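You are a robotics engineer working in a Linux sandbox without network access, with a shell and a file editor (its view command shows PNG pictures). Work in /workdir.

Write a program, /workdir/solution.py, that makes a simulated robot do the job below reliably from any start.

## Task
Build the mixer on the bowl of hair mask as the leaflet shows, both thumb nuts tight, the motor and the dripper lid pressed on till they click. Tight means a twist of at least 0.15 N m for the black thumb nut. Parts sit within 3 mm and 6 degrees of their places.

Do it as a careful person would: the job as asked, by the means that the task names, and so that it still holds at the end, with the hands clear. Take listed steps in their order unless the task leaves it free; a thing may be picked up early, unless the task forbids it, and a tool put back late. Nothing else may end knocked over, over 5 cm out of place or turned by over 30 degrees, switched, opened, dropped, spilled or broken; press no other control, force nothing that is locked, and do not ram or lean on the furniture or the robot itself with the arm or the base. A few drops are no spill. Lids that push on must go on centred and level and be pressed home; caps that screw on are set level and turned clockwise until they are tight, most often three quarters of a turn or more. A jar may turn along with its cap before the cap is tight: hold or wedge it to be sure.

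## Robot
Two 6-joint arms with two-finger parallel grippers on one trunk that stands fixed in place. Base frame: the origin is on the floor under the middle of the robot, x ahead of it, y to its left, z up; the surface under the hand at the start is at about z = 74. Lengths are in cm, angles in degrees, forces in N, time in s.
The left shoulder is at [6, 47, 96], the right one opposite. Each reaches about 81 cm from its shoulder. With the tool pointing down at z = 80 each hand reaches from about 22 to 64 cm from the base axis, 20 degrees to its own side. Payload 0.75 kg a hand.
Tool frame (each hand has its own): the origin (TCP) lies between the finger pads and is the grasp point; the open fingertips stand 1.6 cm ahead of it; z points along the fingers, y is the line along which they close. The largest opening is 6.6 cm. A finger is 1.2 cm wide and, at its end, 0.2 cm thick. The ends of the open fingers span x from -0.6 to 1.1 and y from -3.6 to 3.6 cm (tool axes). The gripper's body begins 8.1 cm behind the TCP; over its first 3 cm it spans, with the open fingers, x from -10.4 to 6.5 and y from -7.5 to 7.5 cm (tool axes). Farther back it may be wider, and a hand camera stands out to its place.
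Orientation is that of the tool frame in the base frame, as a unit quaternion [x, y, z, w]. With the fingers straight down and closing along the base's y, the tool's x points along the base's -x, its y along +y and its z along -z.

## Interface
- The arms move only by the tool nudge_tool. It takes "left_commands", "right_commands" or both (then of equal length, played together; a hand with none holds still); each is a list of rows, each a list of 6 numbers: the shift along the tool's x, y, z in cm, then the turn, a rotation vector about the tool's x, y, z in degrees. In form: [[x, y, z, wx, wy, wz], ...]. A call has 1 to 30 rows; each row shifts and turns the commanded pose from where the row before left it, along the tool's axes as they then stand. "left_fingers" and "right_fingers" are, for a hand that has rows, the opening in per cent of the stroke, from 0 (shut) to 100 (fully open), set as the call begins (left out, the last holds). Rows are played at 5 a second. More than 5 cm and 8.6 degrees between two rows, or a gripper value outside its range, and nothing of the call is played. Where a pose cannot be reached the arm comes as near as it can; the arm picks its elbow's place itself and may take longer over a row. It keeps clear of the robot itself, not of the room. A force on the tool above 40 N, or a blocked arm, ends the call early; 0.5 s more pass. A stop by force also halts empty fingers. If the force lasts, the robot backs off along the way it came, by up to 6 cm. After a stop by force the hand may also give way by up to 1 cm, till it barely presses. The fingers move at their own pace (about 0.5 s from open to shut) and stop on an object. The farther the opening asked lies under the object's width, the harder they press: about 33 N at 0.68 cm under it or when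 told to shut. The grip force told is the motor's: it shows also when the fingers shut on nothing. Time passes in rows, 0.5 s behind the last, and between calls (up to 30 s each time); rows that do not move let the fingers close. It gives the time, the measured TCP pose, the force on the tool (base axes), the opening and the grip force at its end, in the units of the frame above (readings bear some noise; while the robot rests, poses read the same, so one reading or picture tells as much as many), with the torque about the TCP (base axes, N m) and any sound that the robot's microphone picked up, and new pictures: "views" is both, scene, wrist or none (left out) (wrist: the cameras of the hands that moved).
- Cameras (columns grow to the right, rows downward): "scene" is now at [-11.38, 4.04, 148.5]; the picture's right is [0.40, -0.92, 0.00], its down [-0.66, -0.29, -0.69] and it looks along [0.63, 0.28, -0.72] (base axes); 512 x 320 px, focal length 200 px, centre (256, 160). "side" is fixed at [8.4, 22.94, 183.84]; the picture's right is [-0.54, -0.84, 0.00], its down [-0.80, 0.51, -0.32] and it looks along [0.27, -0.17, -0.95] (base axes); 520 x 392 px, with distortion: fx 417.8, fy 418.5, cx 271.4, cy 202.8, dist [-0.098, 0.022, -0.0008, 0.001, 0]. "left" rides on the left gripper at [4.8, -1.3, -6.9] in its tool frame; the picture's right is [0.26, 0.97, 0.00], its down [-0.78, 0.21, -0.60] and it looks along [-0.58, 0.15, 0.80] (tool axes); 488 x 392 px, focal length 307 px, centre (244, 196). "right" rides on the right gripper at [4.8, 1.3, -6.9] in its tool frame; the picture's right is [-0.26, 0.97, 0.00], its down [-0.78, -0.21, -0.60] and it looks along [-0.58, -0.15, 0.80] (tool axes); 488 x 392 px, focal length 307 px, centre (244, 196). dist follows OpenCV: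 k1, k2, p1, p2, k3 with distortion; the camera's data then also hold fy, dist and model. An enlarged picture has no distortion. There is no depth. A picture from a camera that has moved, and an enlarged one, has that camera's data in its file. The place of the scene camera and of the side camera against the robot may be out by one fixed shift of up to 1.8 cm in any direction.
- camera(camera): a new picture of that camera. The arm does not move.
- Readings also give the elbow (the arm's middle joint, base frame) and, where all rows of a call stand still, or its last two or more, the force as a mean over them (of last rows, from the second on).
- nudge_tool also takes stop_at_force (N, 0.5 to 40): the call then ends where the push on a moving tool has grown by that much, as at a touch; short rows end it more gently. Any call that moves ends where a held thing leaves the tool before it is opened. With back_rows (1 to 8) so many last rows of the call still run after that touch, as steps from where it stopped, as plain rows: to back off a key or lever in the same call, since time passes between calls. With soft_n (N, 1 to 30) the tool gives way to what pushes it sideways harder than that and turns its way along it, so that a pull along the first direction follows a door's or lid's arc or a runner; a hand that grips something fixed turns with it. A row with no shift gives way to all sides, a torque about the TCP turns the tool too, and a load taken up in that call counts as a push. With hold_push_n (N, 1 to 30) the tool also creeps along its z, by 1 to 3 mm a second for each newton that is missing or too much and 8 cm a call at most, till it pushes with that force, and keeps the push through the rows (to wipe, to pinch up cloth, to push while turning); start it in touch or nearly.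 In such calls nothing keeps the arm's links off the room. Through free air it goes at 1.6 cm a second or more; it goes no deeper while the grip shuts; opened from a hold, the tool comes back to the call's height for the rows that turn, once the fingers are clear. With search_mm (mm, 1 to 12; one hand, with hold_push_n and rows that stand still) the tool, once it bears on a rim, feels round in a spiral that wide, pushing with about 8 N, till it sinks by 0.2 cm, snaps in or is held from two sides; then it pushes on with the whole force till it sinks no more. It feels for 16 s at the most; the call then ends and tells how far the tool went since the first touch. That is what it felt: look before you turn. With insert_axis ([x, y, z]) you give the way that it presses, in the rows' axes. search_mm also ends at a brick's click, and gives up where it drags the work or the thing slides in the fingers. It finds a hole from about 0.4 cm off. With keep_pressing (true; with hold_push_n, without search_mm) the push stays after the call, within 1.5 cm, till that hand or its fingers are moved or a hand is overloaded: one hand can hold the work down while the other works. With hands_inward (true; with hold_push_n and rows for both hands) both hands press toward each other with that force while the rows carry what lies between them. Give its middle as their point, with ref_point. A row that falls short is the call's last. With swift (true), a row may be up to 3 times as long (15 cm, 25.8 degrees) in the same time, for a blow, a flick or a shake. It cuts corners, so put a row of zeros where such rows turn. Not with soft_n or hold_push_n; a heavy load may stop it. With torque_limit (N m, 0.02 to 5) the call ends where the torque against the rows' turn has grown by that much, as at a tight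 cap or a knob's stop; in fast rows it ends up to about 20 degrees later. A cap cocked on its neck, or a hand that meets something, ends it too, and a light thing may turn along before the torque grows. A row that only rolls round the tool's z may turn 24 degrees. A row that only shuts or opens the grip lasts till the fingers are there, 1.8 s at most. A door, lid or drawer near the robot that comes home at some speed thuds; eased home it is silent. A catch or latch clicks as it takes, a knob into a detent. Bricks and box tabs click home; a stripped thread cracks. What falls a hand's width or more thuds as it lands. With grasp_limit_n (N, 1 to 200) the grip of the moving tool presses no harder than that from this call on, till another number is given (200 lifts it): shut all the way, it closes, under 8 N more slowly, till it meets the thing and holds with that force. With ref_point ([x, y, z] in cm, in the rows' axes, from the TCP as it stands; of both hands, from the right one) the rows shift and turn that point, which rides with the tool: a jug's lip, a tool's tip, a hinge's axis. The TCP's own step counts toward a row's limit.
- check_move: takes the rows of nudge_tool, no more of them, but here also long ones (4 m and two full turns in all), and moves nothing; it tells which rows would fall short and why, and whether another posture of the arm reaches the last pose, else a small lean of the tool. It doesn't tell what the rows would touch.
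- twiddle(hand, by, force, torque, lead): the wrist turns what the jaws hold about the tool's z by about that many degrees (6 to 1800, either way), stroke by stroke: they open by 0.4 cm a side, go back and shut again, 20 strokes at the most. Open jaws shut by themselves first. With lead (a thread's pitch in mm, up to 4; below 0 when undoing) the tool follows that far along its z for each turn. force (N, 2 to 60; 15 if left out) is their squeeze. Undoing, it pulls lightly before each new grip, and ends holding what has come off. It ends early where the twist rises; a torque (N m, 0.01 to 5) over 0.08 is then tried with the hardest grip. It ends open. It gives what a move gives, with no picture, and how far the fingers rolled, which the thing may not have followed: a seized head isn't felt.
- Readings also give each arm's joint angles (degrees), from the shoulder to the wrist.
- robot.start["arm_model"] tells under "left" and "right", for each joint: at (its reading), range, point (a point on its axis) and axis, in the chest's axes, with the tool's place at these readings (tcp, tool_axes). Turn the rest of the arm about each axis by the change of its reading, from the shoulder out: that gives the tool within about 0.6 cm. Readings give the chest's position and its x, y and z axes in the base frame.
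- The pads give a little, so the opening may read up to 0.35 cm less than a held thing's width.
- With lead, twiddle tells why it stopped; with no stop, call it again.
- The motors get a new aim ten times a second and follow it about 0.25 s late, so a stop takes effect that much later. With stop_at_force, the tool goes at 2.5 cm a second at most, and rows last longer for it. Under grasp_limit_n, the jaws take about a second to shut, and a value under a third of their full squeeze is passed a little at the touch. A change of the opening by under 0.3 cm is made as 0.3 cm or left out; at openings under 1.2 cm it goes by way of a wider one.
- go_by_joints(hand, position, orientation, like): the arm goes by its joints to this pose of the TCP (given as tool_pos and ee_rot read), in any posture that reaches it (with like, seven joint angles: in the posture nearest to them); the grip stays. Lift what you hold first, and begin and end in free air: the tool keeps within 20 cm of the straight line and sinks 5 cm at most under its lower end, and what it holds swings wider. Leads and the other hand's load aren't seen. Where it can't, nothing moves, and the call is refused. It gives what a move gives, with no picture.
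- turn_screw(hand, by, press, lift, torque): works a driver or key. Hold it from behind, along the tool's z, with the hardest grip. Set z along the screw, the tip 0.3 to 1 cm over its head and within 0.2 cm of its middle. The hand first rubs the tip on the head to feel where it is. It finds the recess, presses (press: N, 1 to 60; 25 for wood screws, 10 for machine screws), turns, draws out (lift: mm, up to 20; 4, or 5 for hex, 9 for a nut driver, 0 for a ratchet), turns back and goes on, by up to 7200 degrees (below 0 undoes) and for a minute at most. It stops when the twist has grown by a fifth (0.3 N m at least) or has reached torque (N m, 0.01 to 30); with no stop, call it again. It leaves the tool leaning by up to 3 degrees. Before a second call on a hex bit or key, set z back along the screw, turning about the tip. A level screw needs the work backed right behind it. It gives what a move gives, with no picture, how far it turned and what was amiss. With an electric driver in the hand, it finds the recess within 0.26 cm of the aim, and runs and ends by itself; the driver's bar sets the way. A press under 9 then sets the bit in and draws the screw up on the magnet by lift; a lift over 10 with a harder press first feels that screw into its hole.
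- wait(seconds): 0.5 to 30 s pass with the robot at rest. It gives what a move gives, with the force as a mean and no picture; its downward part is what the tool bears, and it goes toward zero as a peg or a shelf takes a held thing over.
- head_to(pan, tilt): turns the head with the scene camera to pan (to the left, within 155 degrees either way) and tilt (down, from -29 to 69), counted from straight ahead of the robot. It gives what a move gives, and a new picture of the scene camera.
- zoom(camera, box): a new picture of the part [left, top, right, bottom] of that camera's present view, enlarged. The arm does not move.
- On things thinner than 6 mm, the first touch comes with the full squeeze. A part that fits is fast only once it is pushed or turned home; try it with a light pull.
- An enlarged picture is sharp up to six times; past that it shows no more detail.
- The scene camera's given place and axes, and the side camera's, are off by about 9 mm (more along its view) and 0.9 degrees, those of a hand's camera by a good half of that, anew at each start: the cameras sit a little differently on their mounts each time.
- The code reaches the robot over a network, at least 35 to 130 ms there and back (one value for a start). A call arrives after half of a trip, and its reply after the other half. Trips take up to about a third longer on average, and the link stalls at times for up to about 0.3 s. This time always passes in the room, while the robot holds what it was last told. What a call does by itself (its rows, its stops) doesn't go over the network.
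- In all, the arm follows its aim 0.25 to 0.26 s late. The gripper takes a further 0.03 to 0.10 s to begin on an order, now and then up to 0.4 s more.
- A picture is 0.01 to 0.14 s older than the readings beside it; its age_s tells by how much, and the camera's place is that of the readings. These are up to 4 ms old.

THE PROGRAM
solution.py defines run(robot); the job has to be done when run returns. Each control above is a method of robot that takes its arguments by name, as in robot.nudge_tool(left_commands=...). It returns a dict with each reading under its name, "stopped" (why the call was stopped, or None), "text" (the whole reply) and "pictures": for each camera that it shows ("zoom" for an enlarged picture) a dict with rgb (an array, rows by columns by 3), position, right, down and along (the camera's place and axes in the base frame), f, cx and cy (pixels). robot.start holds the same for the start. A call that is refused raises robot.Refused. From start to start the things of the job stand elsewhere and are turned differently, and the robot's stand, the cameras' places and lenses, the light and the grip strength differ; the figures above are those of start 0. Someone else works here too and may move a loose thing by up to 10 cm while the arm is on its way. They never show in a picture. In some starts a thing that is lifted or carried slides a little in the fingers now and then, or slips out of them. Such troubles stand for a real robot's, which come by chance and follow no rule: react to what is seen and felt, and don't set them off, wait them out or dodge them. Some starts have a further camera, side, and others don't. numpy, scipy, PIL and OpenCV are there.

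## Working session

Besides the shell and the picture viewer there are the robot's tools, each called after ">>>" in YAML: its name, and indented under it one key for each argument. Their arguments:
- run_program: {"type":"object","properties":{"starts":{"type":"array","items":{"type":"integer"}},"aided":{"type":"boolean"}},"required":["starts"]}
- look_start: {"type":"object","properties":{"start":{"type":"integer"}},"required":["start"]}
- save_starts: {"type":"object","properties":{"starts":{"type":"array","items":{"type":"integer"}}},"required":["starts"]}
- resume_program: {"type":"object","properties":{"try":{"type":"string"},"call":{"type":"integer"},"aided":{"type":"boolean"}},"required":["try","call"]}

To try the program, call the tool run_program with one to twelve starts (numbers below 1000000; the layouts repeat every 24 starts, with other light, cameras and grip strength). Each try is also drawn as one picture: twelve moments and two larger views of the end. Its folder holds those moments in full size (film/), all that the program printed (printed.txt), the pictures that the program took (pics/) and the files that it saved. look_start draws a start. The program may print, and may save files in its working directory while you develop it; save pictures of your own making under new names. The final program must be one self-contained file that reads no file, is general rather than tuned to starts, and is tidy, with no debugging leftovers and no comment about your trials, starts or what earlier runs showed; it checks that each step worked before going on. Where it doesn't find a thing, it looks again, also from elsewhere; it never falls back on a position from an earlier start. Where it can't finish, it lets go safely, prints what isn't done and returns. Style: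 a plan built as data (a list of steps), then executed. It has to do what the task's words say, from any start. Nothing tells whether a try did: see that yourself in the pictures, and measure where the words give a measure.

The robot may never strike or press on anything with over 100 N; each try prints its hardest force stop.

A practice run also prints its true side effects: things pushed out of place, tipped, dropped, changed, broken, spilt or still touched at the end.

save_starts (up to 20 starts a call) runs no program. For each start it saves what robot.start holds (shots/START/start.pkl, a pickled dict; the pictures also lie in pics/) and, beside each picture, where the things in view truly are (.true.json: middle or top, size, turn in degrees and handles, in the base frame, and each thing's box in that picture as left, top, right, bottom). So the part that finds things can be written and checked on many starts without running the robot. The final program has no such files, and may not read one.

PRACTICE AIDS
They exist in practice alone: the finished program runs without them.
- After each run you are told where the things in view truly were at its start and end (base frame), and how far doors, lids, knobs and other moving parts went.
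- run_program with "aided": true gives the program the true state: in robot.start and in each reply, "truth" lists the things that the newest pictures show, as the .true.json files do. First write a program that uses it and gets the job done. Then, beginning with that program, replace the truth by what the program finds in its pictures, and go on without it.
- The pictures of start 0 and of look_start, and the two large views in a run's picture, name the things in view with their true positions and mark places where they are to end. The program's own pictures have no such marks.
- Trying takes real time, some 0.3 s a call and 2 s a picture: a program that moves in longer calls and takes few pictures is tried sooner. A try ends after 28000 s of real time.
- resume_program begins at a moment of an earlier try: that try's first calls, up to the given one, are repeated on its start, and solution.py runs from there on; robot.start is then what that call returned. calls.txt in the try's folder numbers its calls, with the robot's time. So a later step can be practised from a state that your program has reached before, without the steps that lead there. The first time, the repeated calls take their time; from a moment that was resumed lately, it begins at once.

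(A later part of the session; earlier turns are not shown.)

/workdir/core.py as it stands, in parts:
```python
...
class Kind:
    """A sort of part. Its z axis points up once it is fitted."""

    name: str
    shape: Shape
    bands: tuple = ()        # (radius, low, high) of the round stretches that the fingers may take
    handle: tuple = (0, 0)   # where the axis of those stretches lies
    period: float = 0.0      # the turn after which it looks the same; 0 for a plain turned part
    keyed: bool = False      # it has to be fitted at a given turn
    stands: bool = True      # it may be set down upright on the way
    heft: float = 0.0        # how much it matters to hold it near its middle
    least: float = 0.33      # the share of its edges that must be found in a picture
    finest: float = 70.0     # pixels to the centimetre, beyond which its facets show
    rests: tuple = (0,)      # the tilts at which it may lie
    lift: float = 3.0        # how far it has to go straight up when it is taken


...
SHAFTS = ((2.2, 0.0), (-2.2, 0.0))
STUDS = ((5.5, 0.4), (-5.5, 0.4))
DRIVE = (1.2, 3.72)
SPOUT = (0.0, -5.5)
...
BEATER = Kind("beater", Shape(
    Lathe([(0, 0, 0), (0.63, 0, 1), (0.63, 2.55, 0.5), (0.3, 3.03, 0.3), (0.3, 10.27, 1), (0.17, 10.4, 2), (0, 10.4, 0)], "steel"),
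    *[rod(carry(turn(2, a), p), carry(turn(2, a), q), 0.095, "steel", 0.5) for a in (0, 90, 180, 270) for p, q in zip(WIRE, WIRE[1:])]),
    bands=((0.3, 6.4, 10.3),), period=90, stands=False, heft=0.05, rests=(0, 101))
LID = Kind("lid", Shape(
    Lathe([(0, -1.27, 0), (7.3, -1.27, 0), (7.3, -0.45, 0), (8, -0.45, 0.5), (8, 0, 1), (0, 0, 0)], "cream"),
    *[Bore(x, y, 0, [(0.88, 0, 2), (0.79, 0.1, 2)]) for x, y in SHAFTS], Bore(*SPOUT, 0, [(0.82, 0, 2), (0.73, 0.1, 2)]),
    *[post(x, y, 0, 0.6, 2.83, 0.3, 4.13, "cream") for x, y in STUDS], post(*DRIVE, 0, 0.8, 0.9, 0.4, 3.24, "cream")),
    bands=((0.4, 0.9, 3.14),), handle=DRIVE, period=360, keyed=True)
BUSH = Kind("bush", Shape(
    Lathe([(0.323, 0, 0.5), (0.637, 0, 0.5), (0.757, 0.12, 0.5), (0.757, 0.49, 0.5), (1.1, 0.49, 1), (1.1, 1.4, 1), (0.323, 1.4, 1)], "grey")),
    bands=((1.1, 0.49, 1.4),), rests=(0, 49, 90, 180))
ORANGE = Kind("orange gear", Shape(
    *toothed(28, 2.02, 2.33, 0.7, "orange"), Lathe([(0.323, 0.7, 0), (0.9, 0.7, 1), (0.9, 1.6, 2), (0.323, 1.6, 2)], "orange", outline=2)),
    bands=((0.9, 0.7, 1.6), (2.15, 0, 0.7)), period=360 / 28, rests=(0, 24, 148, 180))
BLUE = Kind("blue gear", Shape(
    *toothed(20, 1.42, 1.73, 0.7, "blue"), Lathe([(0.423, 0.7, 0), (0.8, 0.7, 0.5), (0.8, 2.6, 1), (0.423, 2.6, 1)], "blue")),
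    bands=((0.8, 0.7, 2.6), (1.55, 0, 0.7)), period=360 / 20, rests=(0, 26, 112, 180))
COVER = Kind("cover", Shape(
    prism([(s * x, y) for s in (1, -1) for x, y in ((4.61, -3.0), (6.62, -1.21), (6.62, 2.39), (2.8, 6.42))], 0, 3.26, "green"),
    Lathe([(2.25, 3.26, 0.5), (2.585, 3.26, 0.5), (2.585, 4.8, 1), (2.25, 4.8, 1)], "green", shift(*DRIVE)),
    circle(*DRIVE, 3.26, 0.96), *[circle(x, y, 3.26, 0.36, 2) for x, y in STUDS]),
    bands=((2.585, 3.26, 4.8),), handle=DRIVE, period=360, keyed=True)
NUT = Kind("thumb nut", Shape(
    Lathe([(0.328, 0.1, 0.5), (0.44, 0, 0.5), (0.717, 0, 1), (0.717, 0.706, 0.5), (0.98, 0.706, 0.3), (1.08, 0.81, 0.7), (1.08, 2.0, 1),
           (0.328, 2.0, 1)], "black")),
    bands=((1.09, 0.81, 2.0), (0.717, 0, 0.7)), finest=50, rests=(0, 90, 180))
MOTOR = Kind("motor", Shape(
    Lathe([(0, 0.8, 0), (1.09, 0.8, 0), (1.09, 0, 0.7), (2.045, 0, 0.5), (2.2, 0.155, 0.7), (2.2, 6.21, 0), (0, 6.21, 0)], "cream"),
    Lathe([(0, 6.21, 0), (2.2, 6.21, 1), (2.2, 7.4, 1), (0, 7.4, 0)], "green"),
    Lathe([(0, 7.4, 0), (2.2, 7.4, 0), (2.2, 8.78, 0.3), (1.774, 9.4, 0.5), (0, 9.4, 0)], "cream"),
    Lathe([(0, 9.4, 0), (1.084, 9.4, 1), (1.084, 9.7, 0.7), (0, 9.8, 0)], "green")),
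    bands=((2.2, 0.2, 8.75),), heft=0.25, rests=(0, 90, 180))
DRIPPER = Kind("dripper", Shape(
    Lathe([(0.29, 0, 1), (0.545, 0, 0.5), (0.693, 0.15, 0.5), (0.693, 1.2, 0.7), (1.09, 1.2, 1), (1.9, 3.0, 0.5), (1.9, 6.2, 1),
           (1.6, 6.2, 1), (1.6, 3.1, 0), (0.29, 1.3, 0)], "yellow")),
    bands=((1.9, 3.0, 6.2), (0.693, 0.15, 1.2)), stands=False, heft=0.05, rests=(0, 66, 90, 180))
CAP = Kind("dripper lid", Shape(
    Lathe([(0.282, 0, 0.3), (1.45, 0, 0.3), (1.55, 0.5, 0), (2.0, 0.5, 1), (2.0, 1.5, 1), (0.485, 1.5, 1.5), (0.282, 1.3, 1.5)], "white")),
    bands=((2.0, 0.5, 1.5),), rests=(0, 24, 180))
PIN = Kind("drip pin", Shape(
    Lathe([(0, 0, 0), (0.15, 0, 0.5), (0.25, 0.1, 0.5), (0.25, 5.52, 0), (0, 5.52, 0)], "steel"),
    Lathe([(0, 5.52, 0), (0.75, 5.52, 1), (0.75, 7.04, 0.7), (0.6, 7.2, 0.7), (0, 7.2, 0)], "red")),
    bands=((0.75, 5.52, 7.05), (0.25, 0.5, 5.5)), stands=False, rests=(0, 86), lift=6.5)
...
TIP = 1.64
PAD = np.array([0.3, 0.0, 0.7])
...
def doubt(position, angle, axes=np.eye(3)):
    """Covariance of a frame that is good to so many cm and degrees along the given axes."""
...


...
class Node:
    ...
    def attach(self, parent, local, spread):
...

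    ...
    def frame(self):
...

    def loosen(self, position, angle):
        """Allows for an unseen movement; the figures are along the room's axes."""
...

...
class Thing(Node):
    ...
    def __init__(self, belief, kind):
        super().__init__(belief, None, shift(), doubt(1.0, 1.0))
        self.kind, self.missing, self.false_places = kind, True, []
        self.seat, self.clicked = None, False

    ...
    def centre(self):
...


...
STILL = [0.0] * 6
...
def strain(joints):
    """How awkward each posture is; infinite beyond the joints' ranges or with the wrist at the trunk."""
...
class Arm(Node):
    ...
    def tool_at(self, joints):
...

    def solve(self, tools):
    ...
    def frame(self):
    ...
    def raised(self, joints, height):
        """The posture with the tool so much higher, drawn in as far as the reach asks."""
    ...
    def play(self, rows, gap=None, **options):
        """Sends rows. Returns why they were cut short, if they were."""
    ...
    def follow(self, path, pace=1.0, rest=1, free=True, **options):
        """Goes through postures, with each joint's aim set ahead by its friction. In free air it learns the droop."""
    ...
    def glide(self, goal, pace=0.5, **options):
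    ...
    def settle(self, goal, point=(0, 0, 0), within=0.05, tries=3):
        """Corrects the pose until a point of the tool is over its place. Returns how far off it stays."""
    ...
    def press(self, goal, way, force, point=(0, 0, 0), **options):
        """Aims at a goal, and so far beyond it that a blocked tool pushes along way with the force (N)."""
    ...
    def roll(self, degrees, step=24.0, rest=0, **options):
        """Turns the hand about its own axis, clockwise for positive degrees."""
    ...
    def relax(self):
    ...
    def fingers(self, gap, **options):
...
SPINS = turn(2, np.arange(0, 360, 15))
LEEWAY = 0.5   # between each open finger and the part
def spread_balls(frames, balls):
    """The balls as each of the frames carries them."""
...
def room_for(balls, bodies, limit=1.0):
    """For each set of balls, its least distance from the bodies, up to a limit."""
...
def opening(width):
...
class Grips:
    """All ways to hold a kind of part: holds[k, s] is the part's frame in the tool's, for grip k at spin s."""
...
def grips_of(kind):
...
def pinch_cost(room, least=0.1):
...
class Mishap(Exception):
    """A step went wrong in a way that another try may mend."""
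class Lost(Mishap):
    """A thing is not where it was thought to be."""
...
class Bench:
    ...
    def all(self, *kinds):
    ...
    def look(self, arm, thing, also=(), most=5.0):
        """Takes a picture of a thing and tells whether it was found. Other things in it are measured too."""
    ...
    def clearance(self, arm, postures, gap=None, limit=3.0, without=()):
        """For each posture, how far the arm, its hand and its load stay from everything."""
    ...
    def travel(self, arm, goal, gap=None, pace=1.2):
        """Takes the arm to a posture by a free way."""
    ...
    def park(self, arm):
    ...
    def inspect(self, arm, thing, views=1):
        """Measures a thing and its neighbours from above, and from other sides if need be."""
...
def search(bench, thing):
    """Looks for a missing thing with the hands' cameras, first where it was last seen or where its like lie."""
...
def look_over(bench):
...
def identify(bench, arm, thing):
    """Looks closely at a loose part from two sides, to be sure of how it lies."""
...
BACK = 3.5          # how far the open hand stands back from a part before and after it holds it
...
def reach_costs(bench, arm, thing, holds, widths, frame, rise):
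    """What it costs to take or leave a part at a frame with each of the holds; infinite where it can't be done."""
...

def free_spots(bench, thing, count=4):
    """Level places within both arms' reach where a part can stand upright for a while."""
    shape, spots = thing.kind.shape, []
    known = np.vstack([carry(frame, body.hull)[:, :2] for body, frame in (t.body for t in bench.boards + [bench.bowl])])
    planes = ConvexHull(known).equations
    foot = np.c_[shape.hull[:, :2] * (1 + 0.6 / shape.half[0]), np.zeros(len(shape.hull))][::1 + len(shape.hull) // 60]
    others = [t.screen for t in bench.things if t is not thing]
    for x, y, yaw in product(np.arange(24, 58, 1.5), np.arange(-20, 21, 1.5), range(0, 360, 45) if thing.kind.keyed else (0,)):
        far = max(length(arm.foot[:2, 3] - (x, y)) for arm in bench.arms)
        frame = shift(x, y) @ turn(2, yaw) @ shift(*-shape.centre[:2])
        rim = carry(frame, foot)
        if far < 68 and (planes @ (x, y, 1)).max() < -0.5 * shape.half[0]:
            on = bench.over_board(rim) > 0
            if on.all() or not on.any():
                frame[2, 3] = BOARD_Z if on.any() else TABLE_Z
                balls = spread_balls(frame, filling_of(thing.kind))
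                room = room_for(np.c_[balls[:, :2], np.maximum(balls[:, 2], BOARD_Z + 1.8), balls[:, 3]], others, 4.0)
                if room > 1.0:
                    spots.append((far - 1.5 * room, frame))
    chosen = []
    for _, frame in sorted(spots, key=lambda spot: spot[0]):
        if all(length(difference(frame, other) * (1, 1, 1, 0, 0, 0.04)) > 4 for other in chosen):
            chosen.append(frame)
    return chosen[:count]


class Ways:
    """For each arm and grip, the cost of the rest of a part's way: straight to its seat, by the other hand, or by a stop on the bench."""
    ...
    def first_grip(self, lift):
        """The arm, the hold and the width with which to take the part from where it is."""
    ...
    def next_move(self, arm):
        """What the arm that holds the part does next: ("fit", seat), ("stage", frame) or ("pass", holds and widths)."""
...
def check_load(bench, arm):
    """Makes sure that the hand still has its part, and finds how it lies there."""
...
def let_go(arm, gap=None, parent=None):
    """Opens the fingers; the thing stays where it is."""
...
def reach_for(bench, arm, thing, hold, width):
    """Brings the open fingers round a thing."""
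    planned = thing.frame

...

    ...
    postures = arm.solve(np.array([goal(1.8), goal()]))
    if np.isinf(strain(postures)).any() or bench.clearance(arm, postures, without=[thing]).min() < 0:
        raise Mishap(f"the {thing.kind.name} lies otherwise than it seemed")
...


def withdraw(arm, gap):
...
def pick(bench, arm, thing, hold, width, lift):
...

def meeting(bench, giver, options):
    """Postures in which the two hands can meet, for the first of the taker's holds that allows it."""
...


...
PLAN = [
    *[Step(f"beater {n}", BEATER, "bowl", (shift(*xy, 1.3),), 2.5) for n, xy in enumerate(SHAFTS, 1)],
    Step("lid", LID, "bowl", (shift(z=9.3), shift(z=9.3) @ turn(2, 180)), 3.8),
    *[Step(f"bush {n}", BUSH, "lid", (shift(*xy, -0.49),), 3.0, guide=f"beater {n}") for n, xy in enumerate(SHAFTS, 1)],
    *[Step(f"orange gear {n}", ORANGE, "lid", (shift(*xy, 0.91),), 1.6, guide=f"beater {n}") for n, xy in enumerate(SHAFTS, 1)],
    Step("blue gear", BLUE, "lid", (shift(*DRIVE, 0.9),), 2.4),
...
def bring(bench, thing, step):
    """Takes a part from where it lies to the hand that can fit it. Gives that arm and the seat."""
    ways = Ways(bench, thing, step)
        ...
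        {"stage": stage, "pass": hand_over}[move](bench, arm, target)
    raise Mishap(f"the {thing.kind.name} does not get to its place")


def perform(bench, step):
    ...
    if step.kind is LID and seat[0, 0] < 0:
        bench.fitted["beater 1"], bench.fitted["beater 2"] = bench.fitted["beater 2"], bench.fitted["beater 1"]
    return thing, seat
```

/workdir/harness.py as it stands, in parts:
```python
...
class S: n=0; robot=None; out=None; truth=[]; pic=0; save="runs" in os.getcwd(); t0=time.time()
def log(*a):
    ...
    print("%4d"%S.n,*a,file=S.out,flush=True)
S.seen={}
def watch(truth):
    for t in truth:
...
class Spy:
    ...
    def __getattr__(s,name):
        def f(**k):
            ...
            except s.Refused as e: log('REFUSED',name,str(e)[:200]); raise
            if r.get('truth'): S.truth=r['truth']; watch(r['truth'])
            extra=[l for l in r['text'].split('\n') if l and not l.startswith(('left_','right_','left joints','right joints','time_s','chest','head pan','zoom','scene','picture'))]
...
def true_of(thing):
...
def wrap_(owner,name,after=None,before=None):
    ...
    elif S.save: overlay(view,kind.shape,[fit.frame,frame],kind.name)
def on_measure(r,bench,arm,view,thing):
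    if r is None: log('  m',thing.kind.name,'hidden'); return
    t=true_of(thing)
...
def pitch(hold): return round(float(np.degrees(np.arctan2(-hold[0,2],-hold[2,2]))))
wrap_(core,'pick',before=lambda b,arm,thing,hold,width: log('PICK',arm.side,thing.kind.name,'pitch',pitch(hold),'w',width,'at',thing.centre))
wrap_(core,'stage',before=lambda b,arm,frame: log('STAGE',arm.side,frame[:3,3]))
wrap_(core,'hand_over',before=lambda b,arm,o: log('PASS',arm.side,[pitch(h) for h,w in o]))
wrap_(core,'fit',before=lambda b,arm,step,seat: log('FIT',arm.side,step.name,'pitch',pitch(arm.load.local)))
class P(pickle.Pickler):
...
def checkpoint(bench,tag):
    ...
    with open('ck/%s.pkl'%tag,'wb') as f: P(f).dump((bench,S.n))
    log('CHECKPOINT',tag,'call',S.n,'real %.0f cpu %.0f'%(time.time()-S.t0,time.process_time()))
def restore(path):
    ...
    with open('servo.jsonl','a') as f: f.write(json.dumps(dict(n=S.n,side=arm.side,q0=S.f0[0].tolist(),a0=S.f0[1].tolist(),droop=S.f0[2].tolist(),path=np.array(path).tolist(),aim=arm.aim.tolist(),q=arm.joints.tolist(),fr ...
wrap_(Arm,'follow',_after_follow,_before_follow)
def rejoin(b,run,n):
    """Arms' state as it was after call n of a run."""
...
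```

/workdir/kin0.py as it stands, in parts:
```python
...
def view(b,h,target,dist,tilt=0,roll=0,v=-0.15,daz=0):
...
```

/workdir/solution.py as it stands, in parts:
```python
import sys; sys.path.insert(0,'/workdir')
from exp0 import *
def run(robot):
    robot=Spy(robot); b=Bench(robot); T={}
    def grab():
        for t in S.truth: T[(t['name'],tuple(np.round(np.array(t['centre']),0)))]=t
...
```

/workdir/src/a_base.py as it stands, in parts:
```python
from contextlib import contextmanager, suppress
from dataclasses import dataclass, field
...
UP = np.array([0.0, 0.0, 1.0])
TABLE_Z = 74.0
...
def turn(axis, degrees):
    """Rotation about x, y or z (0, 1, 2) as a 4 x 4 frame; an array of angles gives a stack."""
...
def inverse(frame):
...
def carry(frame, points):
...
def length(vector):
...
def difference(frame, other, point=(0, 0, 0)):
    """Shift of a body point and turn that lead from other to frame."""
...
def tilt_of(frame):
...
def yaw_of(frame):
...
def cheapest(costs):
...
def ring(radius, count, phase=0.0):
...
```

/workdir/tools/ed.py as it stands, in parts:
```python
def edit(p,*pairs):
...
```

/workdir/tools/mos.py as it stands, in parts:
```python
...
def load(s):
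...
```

```bash
cd /workdir; cat > src/k_fit.py <<'E'
# ---------------------------------------------------------------- fitting a part

PROBES = np.vstack([ring(0.12, 4, 45), ring(0.22, 8), ring(0.34, 8, 22)])
STEP_DOWN = 0.45
THREAD = 0.72       # how far above its seat a nut takes the thread
PITCH = 0.1
NUT_DEPTH = TIP + 0.85
NUT_GAP = 3.6
SWING = 156.0       # how far the hand rolls to either side in a stroke
TIGHT = 0.25        # readings of the twist, which hold some friction too
WELL_TIGHT = 0.36
LID_PLAY = 8.5      # how far the lid can turn on the bowl before the beaters hold it


def seat_error(thing, seat):
    """How far a part is from a frame in the room: sideways, upward and in angle."""
    miss = inverse(seat) @ thing.frame
    return length(miss[:2, 3]), float(miss[2, 3]), max(tilt_of(miss), abs(yaw_of(miss)) * thing.kind.keyed)


def check_seat(bench, arm, thing, proud=0.0):
    """Makes sure that a part sits where it belongs, or at most so much higher."""
    def sits():
        aside, above, angle = seat_error(thing, thing.parent.frame @ thing.seat)
        return aside < 0.35 and above < proud + 0.3 and angle < 6

    bench.look(arm, thing.parent)
    if not (bench.look(arm, thing) and sits()):
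        bench.inspect(arm, thing, 2)
        if not sits():
            raise Mishap(f"the {thing.kind.name} does not sit right")


class Descent:
    """The way of a held part down on to its seat."""

    def __init__(self, bench, arm, step, seat):
        self.bench, self.arm, self.step, self.seat = bench, arm, step, seat
        self.thing, self.base = arm.load, bench.fitted[step.base]
        self.aside = np.zeros(2)

    def tool(self, height):
        place = self.base.frame @ self.seat @ shift(z=height)
        if self.step.guide:
            shaft = self.bench.fitted[self.step.guide].frame
            top = carry(shaft, (0, 0, min(carry(inverse(shaft), place[:3, 3])[2], BEATER.shape.hull[:, 2].max())))
            place = shift(*(top - place[:3, 3])[:2] * np.clip((height - 0.6) / (self.step.entry - 1.2), 0, 1)) @ place
        return shift(*self.aside) @ place @ inverse(self.thing.local)

    @property
    def height(self):
        return seat_error(self.thing, self.base.frame @ self.seat)[1]

    def hover(self, height, within=0.04):
        self.arm.glide(self.tool(height))
        self.arm.settle(self.tool(height), self.thing.local[:3, 3], within)

    def line_up(self):
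        bench, arm = self.bench, self.arm
        self.hover(self.step.entry + 2.0, 0.1)
        check_load(bench, arm)
        if bench.look(arm, self.base, [t for t in bench.fitted.values() if t is not self.base]) == 0:
            raise Lost(self.base)
        if np.isinf(strain(arm.solve(self.tool(0)))) or length(difference(self.tool(self.step.entry + 2.0), arm.frame)[:3]) > 2:
            raise Mishap(f"the {self.thing.kind.name} is not over its place")
        self.hover(self.step.entry + 0.3)

    def sink(self, height):
        """Goes down toward a height, and tells whether the way was free."""
        if self.arm.glide(self.tool(height), 0.15, free=False):
            raise Mishap(f"the {self.thing.kind.name} was stopped on its way down")
        return self.height - height < (0.25 if self.arm.push > 5.5 else 0.8)

    def feel_down(self, end=0.0):
        """Lowers the part step by step. Where it is held up, lifts it a little and tries again a hair to the side."""
        probes, aim = list(PROBES), self.height
        while self.height > end + 0.15:
            aim = max(min(aim, self.height) - STEP_DOWN, min(end - 0.2, aim - 0.15))
            if not self.sink(aim):
                aim = self.height
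                if aim < end + 0.28:
                    break
                self.arm.glide(self.tool(aim + 0.3), 0.3, free=False)
                if not probes:
                    self.arm.glide(self.tool(self.step.entry + 1), 0.3, free=False)
                    raise Mishap(f"the {self.thing.kind.name} does not go on")
                self.aside = probes.pop(0)
                self.arm.settle(self.tool(aim + 0.2), self.thing.local[:3, 3], 0.04, 2)

    def release(self):
        self.arm.glide(self.tool(self.height), 0.2, free=False)
        sunk = min(self.height, 0)
        let_go(self.arm, parent=self.base)
        self.thing.local = shift(z=-sunk) @ self.thing.local
        self.arm.glide(self.arm.frame @ shift(z=-BACK), 0.4, free=False)


def lay(descent):
    descent.line_up()
    descent.feel_down()
    descent.sink(-0.25)
    descent.release()


def press_till_click(arm, tool, point, forces):
    """Presses down harder and harder, unless the fingers slip. Tells whether a click was heard."""
    def clicked():
        return "snap" in arm.heard or "click" in arm.heard

    for force in forces:
        if clicked() or arm.frame[2, 3] < tool[2, 3] - 0.6 or arm.press(tool, -UP, force, point):
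            break
    return clicked()


def snap_on(descent):
    arm, thing = descent.arm, descent.thing
    descent.line_up()
    arm.heard = ""
    descent.feel_down(0.12)
    thing.clicked = press_till_click(arm, descent.tool(0.1), thing.local[:3, 3], (10, 15, 19, 23, 26, 29))
    descent.release()


def press_home(bench, step):
    """Presses a part that has not clicked yet with the fingertips, from above."""
    thing = bench.fitted[step.base]
    if not thing.clicked:
        bench.inspect(bench.left, thing)
        gap, top = thing.kind.face
        holds = np.array([shift(0.34 + 0.5 * np.sign(pitch), 0, TIP + 0.3) @ turn(1, 180 + pitch) @ shift(z=-top) @ SPINS
                          for pitch in (0, 12, -12, 24, -24)])
        arm, hold, width = easiest(bench, thing, Grips(holds, np.full(5, gap - 2 * LEEWAY), np.array([0, 0.3, 0.3, 0.8, 0.8])))
        reach_for(bench, arm, thing, hold, width)
        arm.heard, tool = "", arm.frame @ shift(z=0.3)
        thing.clicked = press_till_click(arm, tool, (0, 0, TIP), (8, 20, 26, 30, 33, 36, 40, 45))
        arm.glide(tool @ shift(z=-BACK), 0.3, free=False)
        check_seat(bench, arm, thing)
        if not thing.clicked:
            raise Mishap(f"no click of the {thing.kind.name} was heard")


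def tighten(arm):
    """Bears down and turns on in small steps while the twist grows. Gives the greatest twist."""
    twists = [0.0]
    while arm.rolled < SWING + 10 and twists[-1] < WELL_TIGHT and (len(twists) < 6 or max(twists[-4:]) > max(twists[:-4]) + 0.04):
        arm.play([[0, 0, float(np.clip((11 - arm.push) / 35, -0.1, 0.2)), 0, 0, 0], [0, 0, 0, 0, 0, 3], STILL, STILL])
        twists.append(arm.twist)
    arm.aim = arm.joints
    return max(twists)


def over_nut(arm, nut, height):
    """The posture in which the hand takes a nut on its stud, rolled back for a stroke."""
    joints = arm.solve(nut.parent.frame @ nut.seat @ shift(z=height + NUT_DEPTH) @ turn(1, 180))
    return np.r_[joints[:5], -arm.mirror * SWING]


def stroke(arm, nut, tool, height):
    """Turns a nut as far as the wrist goes, or till it is tight, and lets go. Gives its new height and the twist."""
    arm.press(tool, -UP, 7, PAD)
    twist = 0.0
    for _ in range(12):
        if twist < TIGHT and arm.rolled < SWING - 5 and arm.roll(SWING - arm.rolled, 24 if height > 0.3 else 7, torque_limit=0.1):
            twist = tighten(arm)
    height = max(height - PITCH * (arm.rolled + SWING) / 360, 0)
    nut.local = nut.seat @ shift(z=height)
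    arm.follow([np.r_[over_nut(arm, nut, height)[:5], arm.joints[5]]], 0.3, 2, False, gap=NUT_GAP)
    return height, twist


def start_nut(descent):
    arm, nut = descent.arm, descent.thing
    descent.seat = descent.seat @ turn(2, SWING + arm.rolled)
    arm.roll(-SWING - arm.rolled)
    descent.line_up()
    descent.hover(descent.step.entry)
    tool, arm.load = descent.tool(THREAD), None
    nut.attach(descent.base, nut.seat, doubt((0.1, 0.1, 0.3), 2.0))
    stroke(arm, nut, tool, THREAD)
    withdraw(arm, NUT_GAP)


def tighten_nut(bench, step):
    """Runs a nut down its stud stroke by stroke, and turns it tight."""
    nut, twist = bench.fitted[step.base], 0.0
    arm = min(bench.arms, key=lambda arm: strain(over_nut(arm, nut, BACK)))
    bench.park(arm.mate)
    bench.travel(arm, over_nut(arm, nut, BACK), NUT_GAP)
    bench.look(arm, nut.parent, bench.all(COVER))
    if not bench.look(arm, nut):
        bench.inspect(arm, nut)
        bench.travel(arm, over_nut(arm, nut, BACK), NUT_GAP)
    height = float(np.clip((nut.local - nut.seat)[2, 3], 0, THREAD))
    arm.glide(arm.tool_at(over_nut(arm, nut, height)), 0.3)
    for _ in range(12):
        tool = arm.tool_at(over_nut(arm, nut, height))
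        arm.settle(tool, PAD, 0.08, 2)
        arm.fingers(0)
        if not 1.6 < arm.gap < 2.5:
            break
        height, twist = stroke(arm, nut, tool, height)
        if twist >= TIGHT:
            break
        arm.roll(-SWING - arm.rolled)
    withdraw(arm, NUT_GAP)
    nut.loosen((0.02, 0.02, 0.3), 0.1)
    check_seat(bench, arm, nut)
    if twist < TIGHT:
        raise Mishap("the thumb nut does not get tight")


def square_lid(bench, step):
    """Tightening drags the lid round on the bowl; takes the cover by its collar and turns it back."""
    lid, cover = bench.fitted["lid"], bench.fitted["cover"]
    for attempt in range(4):
        bench.inspect(bench.left, cover)
        askew = yaw_of(inverse(lid.seat) @ lid.local)
        slipped = askew - np.clip(askew, -LID_PLAY, LID_PLAY)
        bench.bowl.local, lid.local = bench.bowl.local @ turn(2, slipped), turn(2, -slipped) @ lid.local
        if abs(askew) < 2.5:
            return
        if attempt < 3:
            arm, hold, width = easiest(bench, cover, grips_of(COVER))
            reach_for(bench, arm, cover, hold, width)
            arm.fingers(0)
            move = bench.bowl.frame @ lid.seat @ inverse(lid.frame)
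            arm.glide(move @ arm.frame, 0.1, free=False)
            arm.settle(bench.bowl.frame @ lid.seat @ cover.local @ inverse(hold), PAD, 0.08, 1)
            withdraw(arm, opening(width))
            lid.attach(bench.bowl, lid.seat, doubt((0.15, 0.15, 0.05), (0.3, 0.3, 3.0)))
    raise Mishap("the lid stays askew")


E
cat > src/m_job.py <<'E'
# ---------------------------------------------------------------- the job


def stud_strain(bench, frame):
    """How awkward it is to turn the nuts, were the bowl at this frame."""
    tools = np.array([[frame @ shift(*xy, z) @ turn(1, 180) for z in (15, 19.5)] for xy in STUDS])
    return np.min([strain(arm.solve(tools) * (1, 1, 1, 1, 1, 0)).max(1) for arm in bench.arms], 0).max()


def draw_bowl_near(bench, step):
    """Where the hands can't get straight over the nuts, draws the bowl nearer by its rim."""
    bowl = bench.bowl
    for _ in range(3):
        if stud_strain(bench, bowl.frame) < 0.4:
            return
        bench.inspect(bench.left, bowl)
        others = [t.body for t in bench.things if t.root is not bowl]
        wall = np.array([(*xy, z, 0.3) for radius, z in ((6.1, 0.4), (6.5, 2.5), (7, 5), (7.5, 8.5)) for xy in ring(radius, 48)])
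        options = []
        for way in (shift(x, y) for x in np.arange(-20, 0.1, 1.0) for y in np.arange(-10, 14.1, 1.0)):
            if (way @ bowl.frame)[0, 3] > 37 and stud_strain(bench, shift(0.7, -0.7) @ way @ bowl.frame) < 0.3:
                sweep = np.array([shift(*share * way[:3, 3]) @ bowl.frame for share in (0.25, 0.5, 0.75, 1)])
                room = room_for(spread_balls(sweep, wall), others, 2.0).min()
                options += [(length(way[:3, 3]) - 1.5 * room, way)] * bool(room > 0.3)
        if not options:
            raise Mishap("there is no room to draw the bowl nearer")
        way = min(options, key=lambda option: option[0])[1]
        side = turn(2, np.degrees(np.arctan2(way[1, 3], way[0, 3])) - yaw_of(bowl.frame)) @ shift(7.5, 0, 8.4)
        holds = inverse(np.array([side @ turn(1, 180 + lean) @ turn(2, np.array([90, -90])) for lean in (6, 13, 20)]))
        onward = reach_costs(bench, bench.left, bowl, holds, np.full(3, 1.2), way @ bowl.frame, 1.0)
        arm, hold, width = easiest(bench, bowl, Grips(holds, np.full(3, 1.2), np.array([0, 0.4, 1.0])), onward)
        reach_for(bench, arm, bowl, hold, width)
        arm.fingers(0)
        start = arm.frame
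        arm.glide(way @ start, 0.12, free=False)
        bowl.local = shift(*(arm.frame - start)[:2, 3]) @ bowl.local
        bowl.loosen((0.5, 0.5, 0.01), (0.01, 0.01, 8))
        arm.relax()
        withdraw(arm, opening(width))
        bench.inspect(arm, bowl, 2)
    if stud_strain(bench, bowl.frame) >= 0.4:
        raise Mishap("the bowl stays too far away")


def bring(bench, thing, step):
    """Takes a part from where it lies to the hand that can fit it. Gives that arm and the seat."""
    ways = Ways(bench, thing, step)
    for _ in range(8):
        arm = next((arm for arm in bench.arms if arm.load), None)
        if arm is None:
            arm = bench.left if thing.centre[1] > 3 else bench.right
            bench.park(arm.mate)
            if thing.parent is None:
                identify(bench, arm, thing)
            else:
                bench.inspect(arm, thing, 2)
            lift = max(thing.kind.lift, step.entry + 0.5 if thing.parent else 0)
            arm, hold, width = ways.first_grip(lift)
            pick(bench, arm, thing, hold, width, lift)
        move, target = ways.next_move(arm)
        if move == "fit":
            return arm, target
        {"stage": stage, "pass": hand_over}[move](bench, arm, target)
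    raise Mishap(f"the {thing.kind.name} does not get to its place")


def mount(bench, step):
    """Fetches a part and puts it on its seat."""
    spare = [thing for thing in bench.all(step.kind) if thing not in bench.fitted.values()]
    thing = min(spare, key=lambda t: (t.parent is None, t.missing, t.tries, length(t.centre - bench.bowl.centre)))
    thing.tries += 1
    if thing.missing:
        search(bench, thing)
    if not any(arm.load for arm in bench.arms):
        bench.park(bench.right)
        bench.inspect(bench.left, bench.fitted[step.base])
    arm, thing.seat = bring(bench, thing, step)
    descent = Descent(bench, arm, step, thing.seat)
    bench.park(arm.mate)
    bench.travel(arm, arm.solve(descent.tool(step.entry + 2)))
    step.finish(descent)
    check_seat(bench, arm, thing, step.proud)
    bench.fitted[step.name] = thing
    if step.kind is LID and thing.seat[0, 0] < 0:
        bench.fitted["beater 1"], bench.fitted["beater 2"] = bench.fitted["beater 2"], bench.fitted["beater 1"]


@dataclass
class Step:
    name: str
    action: object
    base: str = "bowl"    # the fitted part that carries the new one, or that the step works on
    kind: Kind = None
    seats: tuple = ()     # the new part's frame in its base's; either one where there are two
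    entry: float = 0.0    # how far above its seat it first may touch
    finish: object = lay
    proud: float = 0.0    # how far above its seat it may stay for now
    slant: float = 110    # the greatest angle between the hand and the part's axis
    guide: str = ""       # the shaft that it slides down on
    tries: int = 8
    vital: bool = True    # the work can't go on without it


PLAN = [
    Step("survey of the bench", survey, tries=3),
    Step("bowl within reach", draw_bowl_near, tries=1, vital=False),
    *[Step(f"beater {n}", mount, "bowl", BEATER, (shift(*xy, 1.3),), 2.5) for n, xy in enumerate(SHAFTS, 1)],
    Step("bowl within reach, with the beaters out of its way", draw_bowl_near, tries=3, vital=False),
    Step("lid", mount, "bowl", LID, (shift(z=9.3), shift(z=9.3) @ turn(2, 180)), 3.8),
    *[Step(f"bush {n}", mount, "lid", BUSH, (shift(*xy, -0.49),), 3.0, guide=f"beater {n}") for n, xy in enumerate(SHAFTS, 1)],
    *[Step(f"orange gear {n}", mount, "lid", ORANGE, (shift(*xy, 0.91),), 1.6, guide=f"beater {n}") for n, xy in enumerate(SHAFTS, 1)],
    Step("blue gear", mount, "lid", BLUE, (shift(*DRIVE, 0.9),), 2.4),
    Step("cover", mount, "lid", COVER, (shift(),), 4.2, proud=0.1),
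    Step("thumb nut 1", mount, "lid", NUT, (shift(*STUDS[0], 3.26),), 0.9, start_nut, THREAD, 5),
    Step("thumb nut 1 tight", tighten_nut, "thumb nut 1", tries=4),
    Step("thumb nut 2", mount, "lid", NUT, (shift(*STUDS[1], 3.26),), 0.9, start_nut, THREAD, 5),
    Step("thumb nut 2 tight", tighten_nut, "thumb nut 2", tries=4),
    Step("thumb nut 1 still tight", tighten_nut, "thumb nut 1", tries=3, vital=False),
    Step("lid square on the bowl", square_lid, tries=2, vital=False),
    Step("motor", mount, "cover", MOTOR, (shift(*DRIVE, 3.26),), 1.6, snap_on, 0.2, 50),
    Step("motor clicked", press_home, "motor", tries=2, vital=False),
    Step("dripper", mount, "lid", DRIPPER, (shift(*SPOUT, -1.2),), 1.2),
    Step("dripper lid", mount, "dripper", CAP, (shift(z=5.7),), 0.5, snap_on, 0.2, 50),
    Step("dripper lid clicked", press_home, "dripper lid", tries=2, vital=False),
    Step("drip pin", mount, "dripper lid", PIN, (shift(z=1.5 - 5.52),), 5.6),
]


def lose(bench, thing):
    """Gives a thing up as missing, unless others ride on it that would hide it."""
    if all(t.parent is not thing or t.kind is BEATER for t in bench.things):
        fallen = shift(z=TABLE_Z - carry(thing.frame, thing.kind.shape.hull)[:, 2].min()) @ thing.frame
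        thing.false_places.append(fallen[:2, 3])
        thing.attach(None, fallen, doubt(1.0, 10.0))
        thing.missing = True
        for name in [name for name, fitted in bench.fitted.items() if fitted is thing is not bench.bowl]:
            del bench.fitted[name]
            bench.done.discard(name)


def recover(bench, mishap, start_anew):
    """Gets the hands clear after a mishap, and finds again what was lost."""
    for arm in bench.arms:
        thing = arm.load
        if thing:
            arm.fingers(0)
            if arm.gap < 0.2:
                let_go(arm, opening(arm.width))
                lose(bench, thing)
        above = arm.raised(arm.joints, 4)
        if bench.clearance(arm, arm.joints[None])[0] < min(1.5, bench.clearance(arm, above[None])[0]):
            arm.follow([above], 0.3, free=False)
    if isinstance(mishap, Lost) and mishap.thing.parent not in bench.arms:
        lose(bench, mishap.thing)
    for arm in bench.arms:
        if arm.load and start_anew:
            put_down(bench, arm)
    if start_anew or any(thing.missing for thing in bench.things):
        look_over(bench)
    if bench.bowl.missing:
        search(bench, bench.bowl)


def execute(bench, plan):
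    """Works through the plan, always at the first step that isn't done. Gives the names of the steps that failed."""
    setbacks, passed_over = Counter(), []
    while todo := [step for step in plan if step.name not in bench.done and step.name not in passed_over]:
        step = todo[0]
        try:
            step.action(bench, step)
            bench.done.add(step.name)
        except (Mishap, bench.robot.Refused) as mishap:
            print(f"{step.name}: {mishap}")
            setbacks[step.name] += 1
            with suppress(Mishap, bench.robot.Refused):
                recover(bench, mishap, setbacks[step.name] % 3 == 0)
            if setbacks[step.name] >= step.tries:
                if step.vital:
                    break
                passed_over.append(step.name)
    return [step.name for step in plan if step.name not in bench.done]


def run(robot):
    bench = Bench(robot)
    undone = execute(bench, PLAN)
    for arm in bench.arms:
        with suppress(Mishap, robot.Refused):
            if arm.load:
                put_down(bench, arm)
            bench.park(arm)
    print("Not done: " + ", ".join(undone) if undone else "The mixer is built.")
E
python3 - <<'E'
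import sys; sys.path.insert(0,'tools')
from ed import *
edit('src/a_base.py',('from contextlib','from collections import Counter\nfrom contextlib'))
edit('src/e_belief.py',('self.seat, self.clicked = None, False','self.seat, self.clicked, self.tries = None, False, 0'))
edit('src/c_parts.py',('    lift: float = 3.0 ','    face: tuple = ()         # the gap of the fingertips and the height at which they press it home\n    lift: float = 3.0 '),
('heft=0.25, rests=(0, 90, 180))','heft=0.25, rests=(0, 90, 180), face=(3.2, 9.4))'),('rests=(0, 24, 180))','rests=(0, 24, 180), face=(2.2, 1.5))'))
edit('src/i_ways.py',('def free_spots(','''def easiest(bench, thing, grips, onward=0.0):
    """The arm, the hold and the width with which a hand gets to a thing most easily."""
    costs = np.array([reach_costs(bench, arm, thing, grips.holds, grips.width, thing.frame, 1.0) for arm in bench.arms])
    costs += grips.cost[:, None] + onward
    if np.isinf(costs.min()):
        raise Mishap(f"no way to get at the {thing.kind.name}")
    side, grip, spin = cheapest(costs)
    return bench.arms[side], grips.holds[grip, spin], grips.width[grip]


def free_spots('''))
edit('src/j_hands.py',('if np.isinf(strain(postures)).any() or bench','moved = length(difference(thing.frame, planned, thing.kind.shape.centre)[:3])\n    if moved > 1.5 or np.isinf(strain(postures)).any() or bench'),
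('def meeting(','''def put_down(bench, arm):
    """Lays a part on a free place however it hangs in the hand, and takes it as missing."""
    thing = arm.load
    lowest = min(carry(frame, shape.hull)[:, 2].min() for shape, frame in (thing.body, arm.body))
    hanging = shift(*-thing.centre[:2], 0.2 - lowest) @ arm.frame
    tools = np.array([shift(*carry(spot, thing.kind.shape.centre)[:2], spot[2, 3]) @ SPINS @ hanging for spot in free_spots(bench, thing, 8)])
    if len(tools):
        postures = arm.solve(np.array([tools, shift(z=5) @ tools]))
        cost = strain(postures).max(0) + pinch_cost(bench.clearance(arm, postures[0].reshape(-1, 6), without=bench.boards), 0.05).reshape(len(tools), -1)
        if np.isfinite(cost.min()):
            bench.travel(arm, postures[1][cheapest(cost)])
            arm.glide(tools[cheapest(cost)], 0.2, free=False)
            let_go(arm)
            arm.glide(arm.frame @ shift(z=-BACK), free=False)
            thing.missing = True


def meeting('''))
edit('harness.py',("S.seen={}","S.seen={}\ncore.print=lambda *a: (log('MISHAP',*a),print(*a))"),
("def on_measure(r,bench,arm,view,thing):\n    if r is None: log('  m',thing.kind.name,'hidden'); return","def on_measure(r,bench,arm,view,thing):\n    if r is None: return"),
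("lambda b,arm,thing,hold,width: log('PICK'","lambda b,arm,thing,hold,width,lift: log('PICK'"),
("wrap_(core,'fit',before=lambda b,arm,step,seat: log('FIT',arm.side,step.name,'pitch',pitch(arm.load.local)))",
"""wrap_(core.Descent,'line_up',before=lambda d: log('FIT',d.arm.side,d.step.name,'pitch',pitch(d.arm.load.local)))
wrap_(core,'put_down',before=lambda b,arm: log('PUT DOWN',arm.side))
wrap_(core,'search',before=lambda b,t: log('SEARCH',t.kind.name))
wrap_(core,'check_seat',lambda r,b,arm,t,*a: log('SEAT',t.kind.name,np.array(seat_error(t,t.parent.frame@t.seat))))
def on_look_for(r,b,camera,view,thing,places,*a):
    t=true_of(thing)
    log('  spot',thing.kind.name,len(places),*(['MISSING'] if thing.missing else [thing.centre,'tilt %d'%tilt_of(thing.frame)]+(['true',thing.centre-t['centre'],t['tilt']] if t else [])),S.best)
    if thing.missing and len(places)==1 and S.save: cv2.imwrite('m/%04d_miss_%s.jpg'%(S.n,thing.kind.name.replace(' ','')),view.rgb[:,:,::-1])
wrap_(core,'look_for',on_look_for)
wrap_(core,'sightings',lambda r,*a: setattr(S,'best',np.array([s.score for s in r[:2]])))
wrap_(core,'identify',lambda r,b,arm,t: log('IDENT',t.kind.name,t.centre,'tilt %d'%tilt_of(t.frame),*(['true',t.centre-true_of(t)['centre'],true_of(t)['tilt']] if true_of(t) else [])))
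def hook(step):
    act=step.action
    def action(b,s):
        log('STEP',s.name); act(b,s); b.done.add(s.name); checkpoint(b,s.name)
    step.action=action
for _s in PLAN: hook(_s)
def resume(robot,path,upto=None):
    robot=Spy(robot); b=restore('/workdir/runs/'+path+'.pkl'); log('undone',execute(b,PLAN[:upto])); return b
os.makedirs('m',exist_ok=True) if S.save else 0"""),
("'real %.0f cpu %.0f'%(time.time()-S.t0,time.process_time())","'real %.0f cpu %.0f'%(time.time()-S.t0,time.process_time()),'robot',bench.left.reply['time_s']"),
("wrap_(Arm,'follow',_after_follow,_before_follow)\n",""),
("if r.get('truth'): S.truth=r['truth']; watch(r['truth'])","if r.get('truth'): S.truth=r['truth']+(S.truth if k.get('camera')=='scene' and name=='zoom' else []); watch(r['truth'])"))
open('solution.py','w').write('''import sys; sys.path.insert(0,'/workdir')
from harness import *
def run(robot):
    core.run(Spy(robot))
''')
E
python3 tools/build.py; python3 -m pyflakes core.py 2>/dev/null; python3 -c "import harness"
```

```text
(no output)
```

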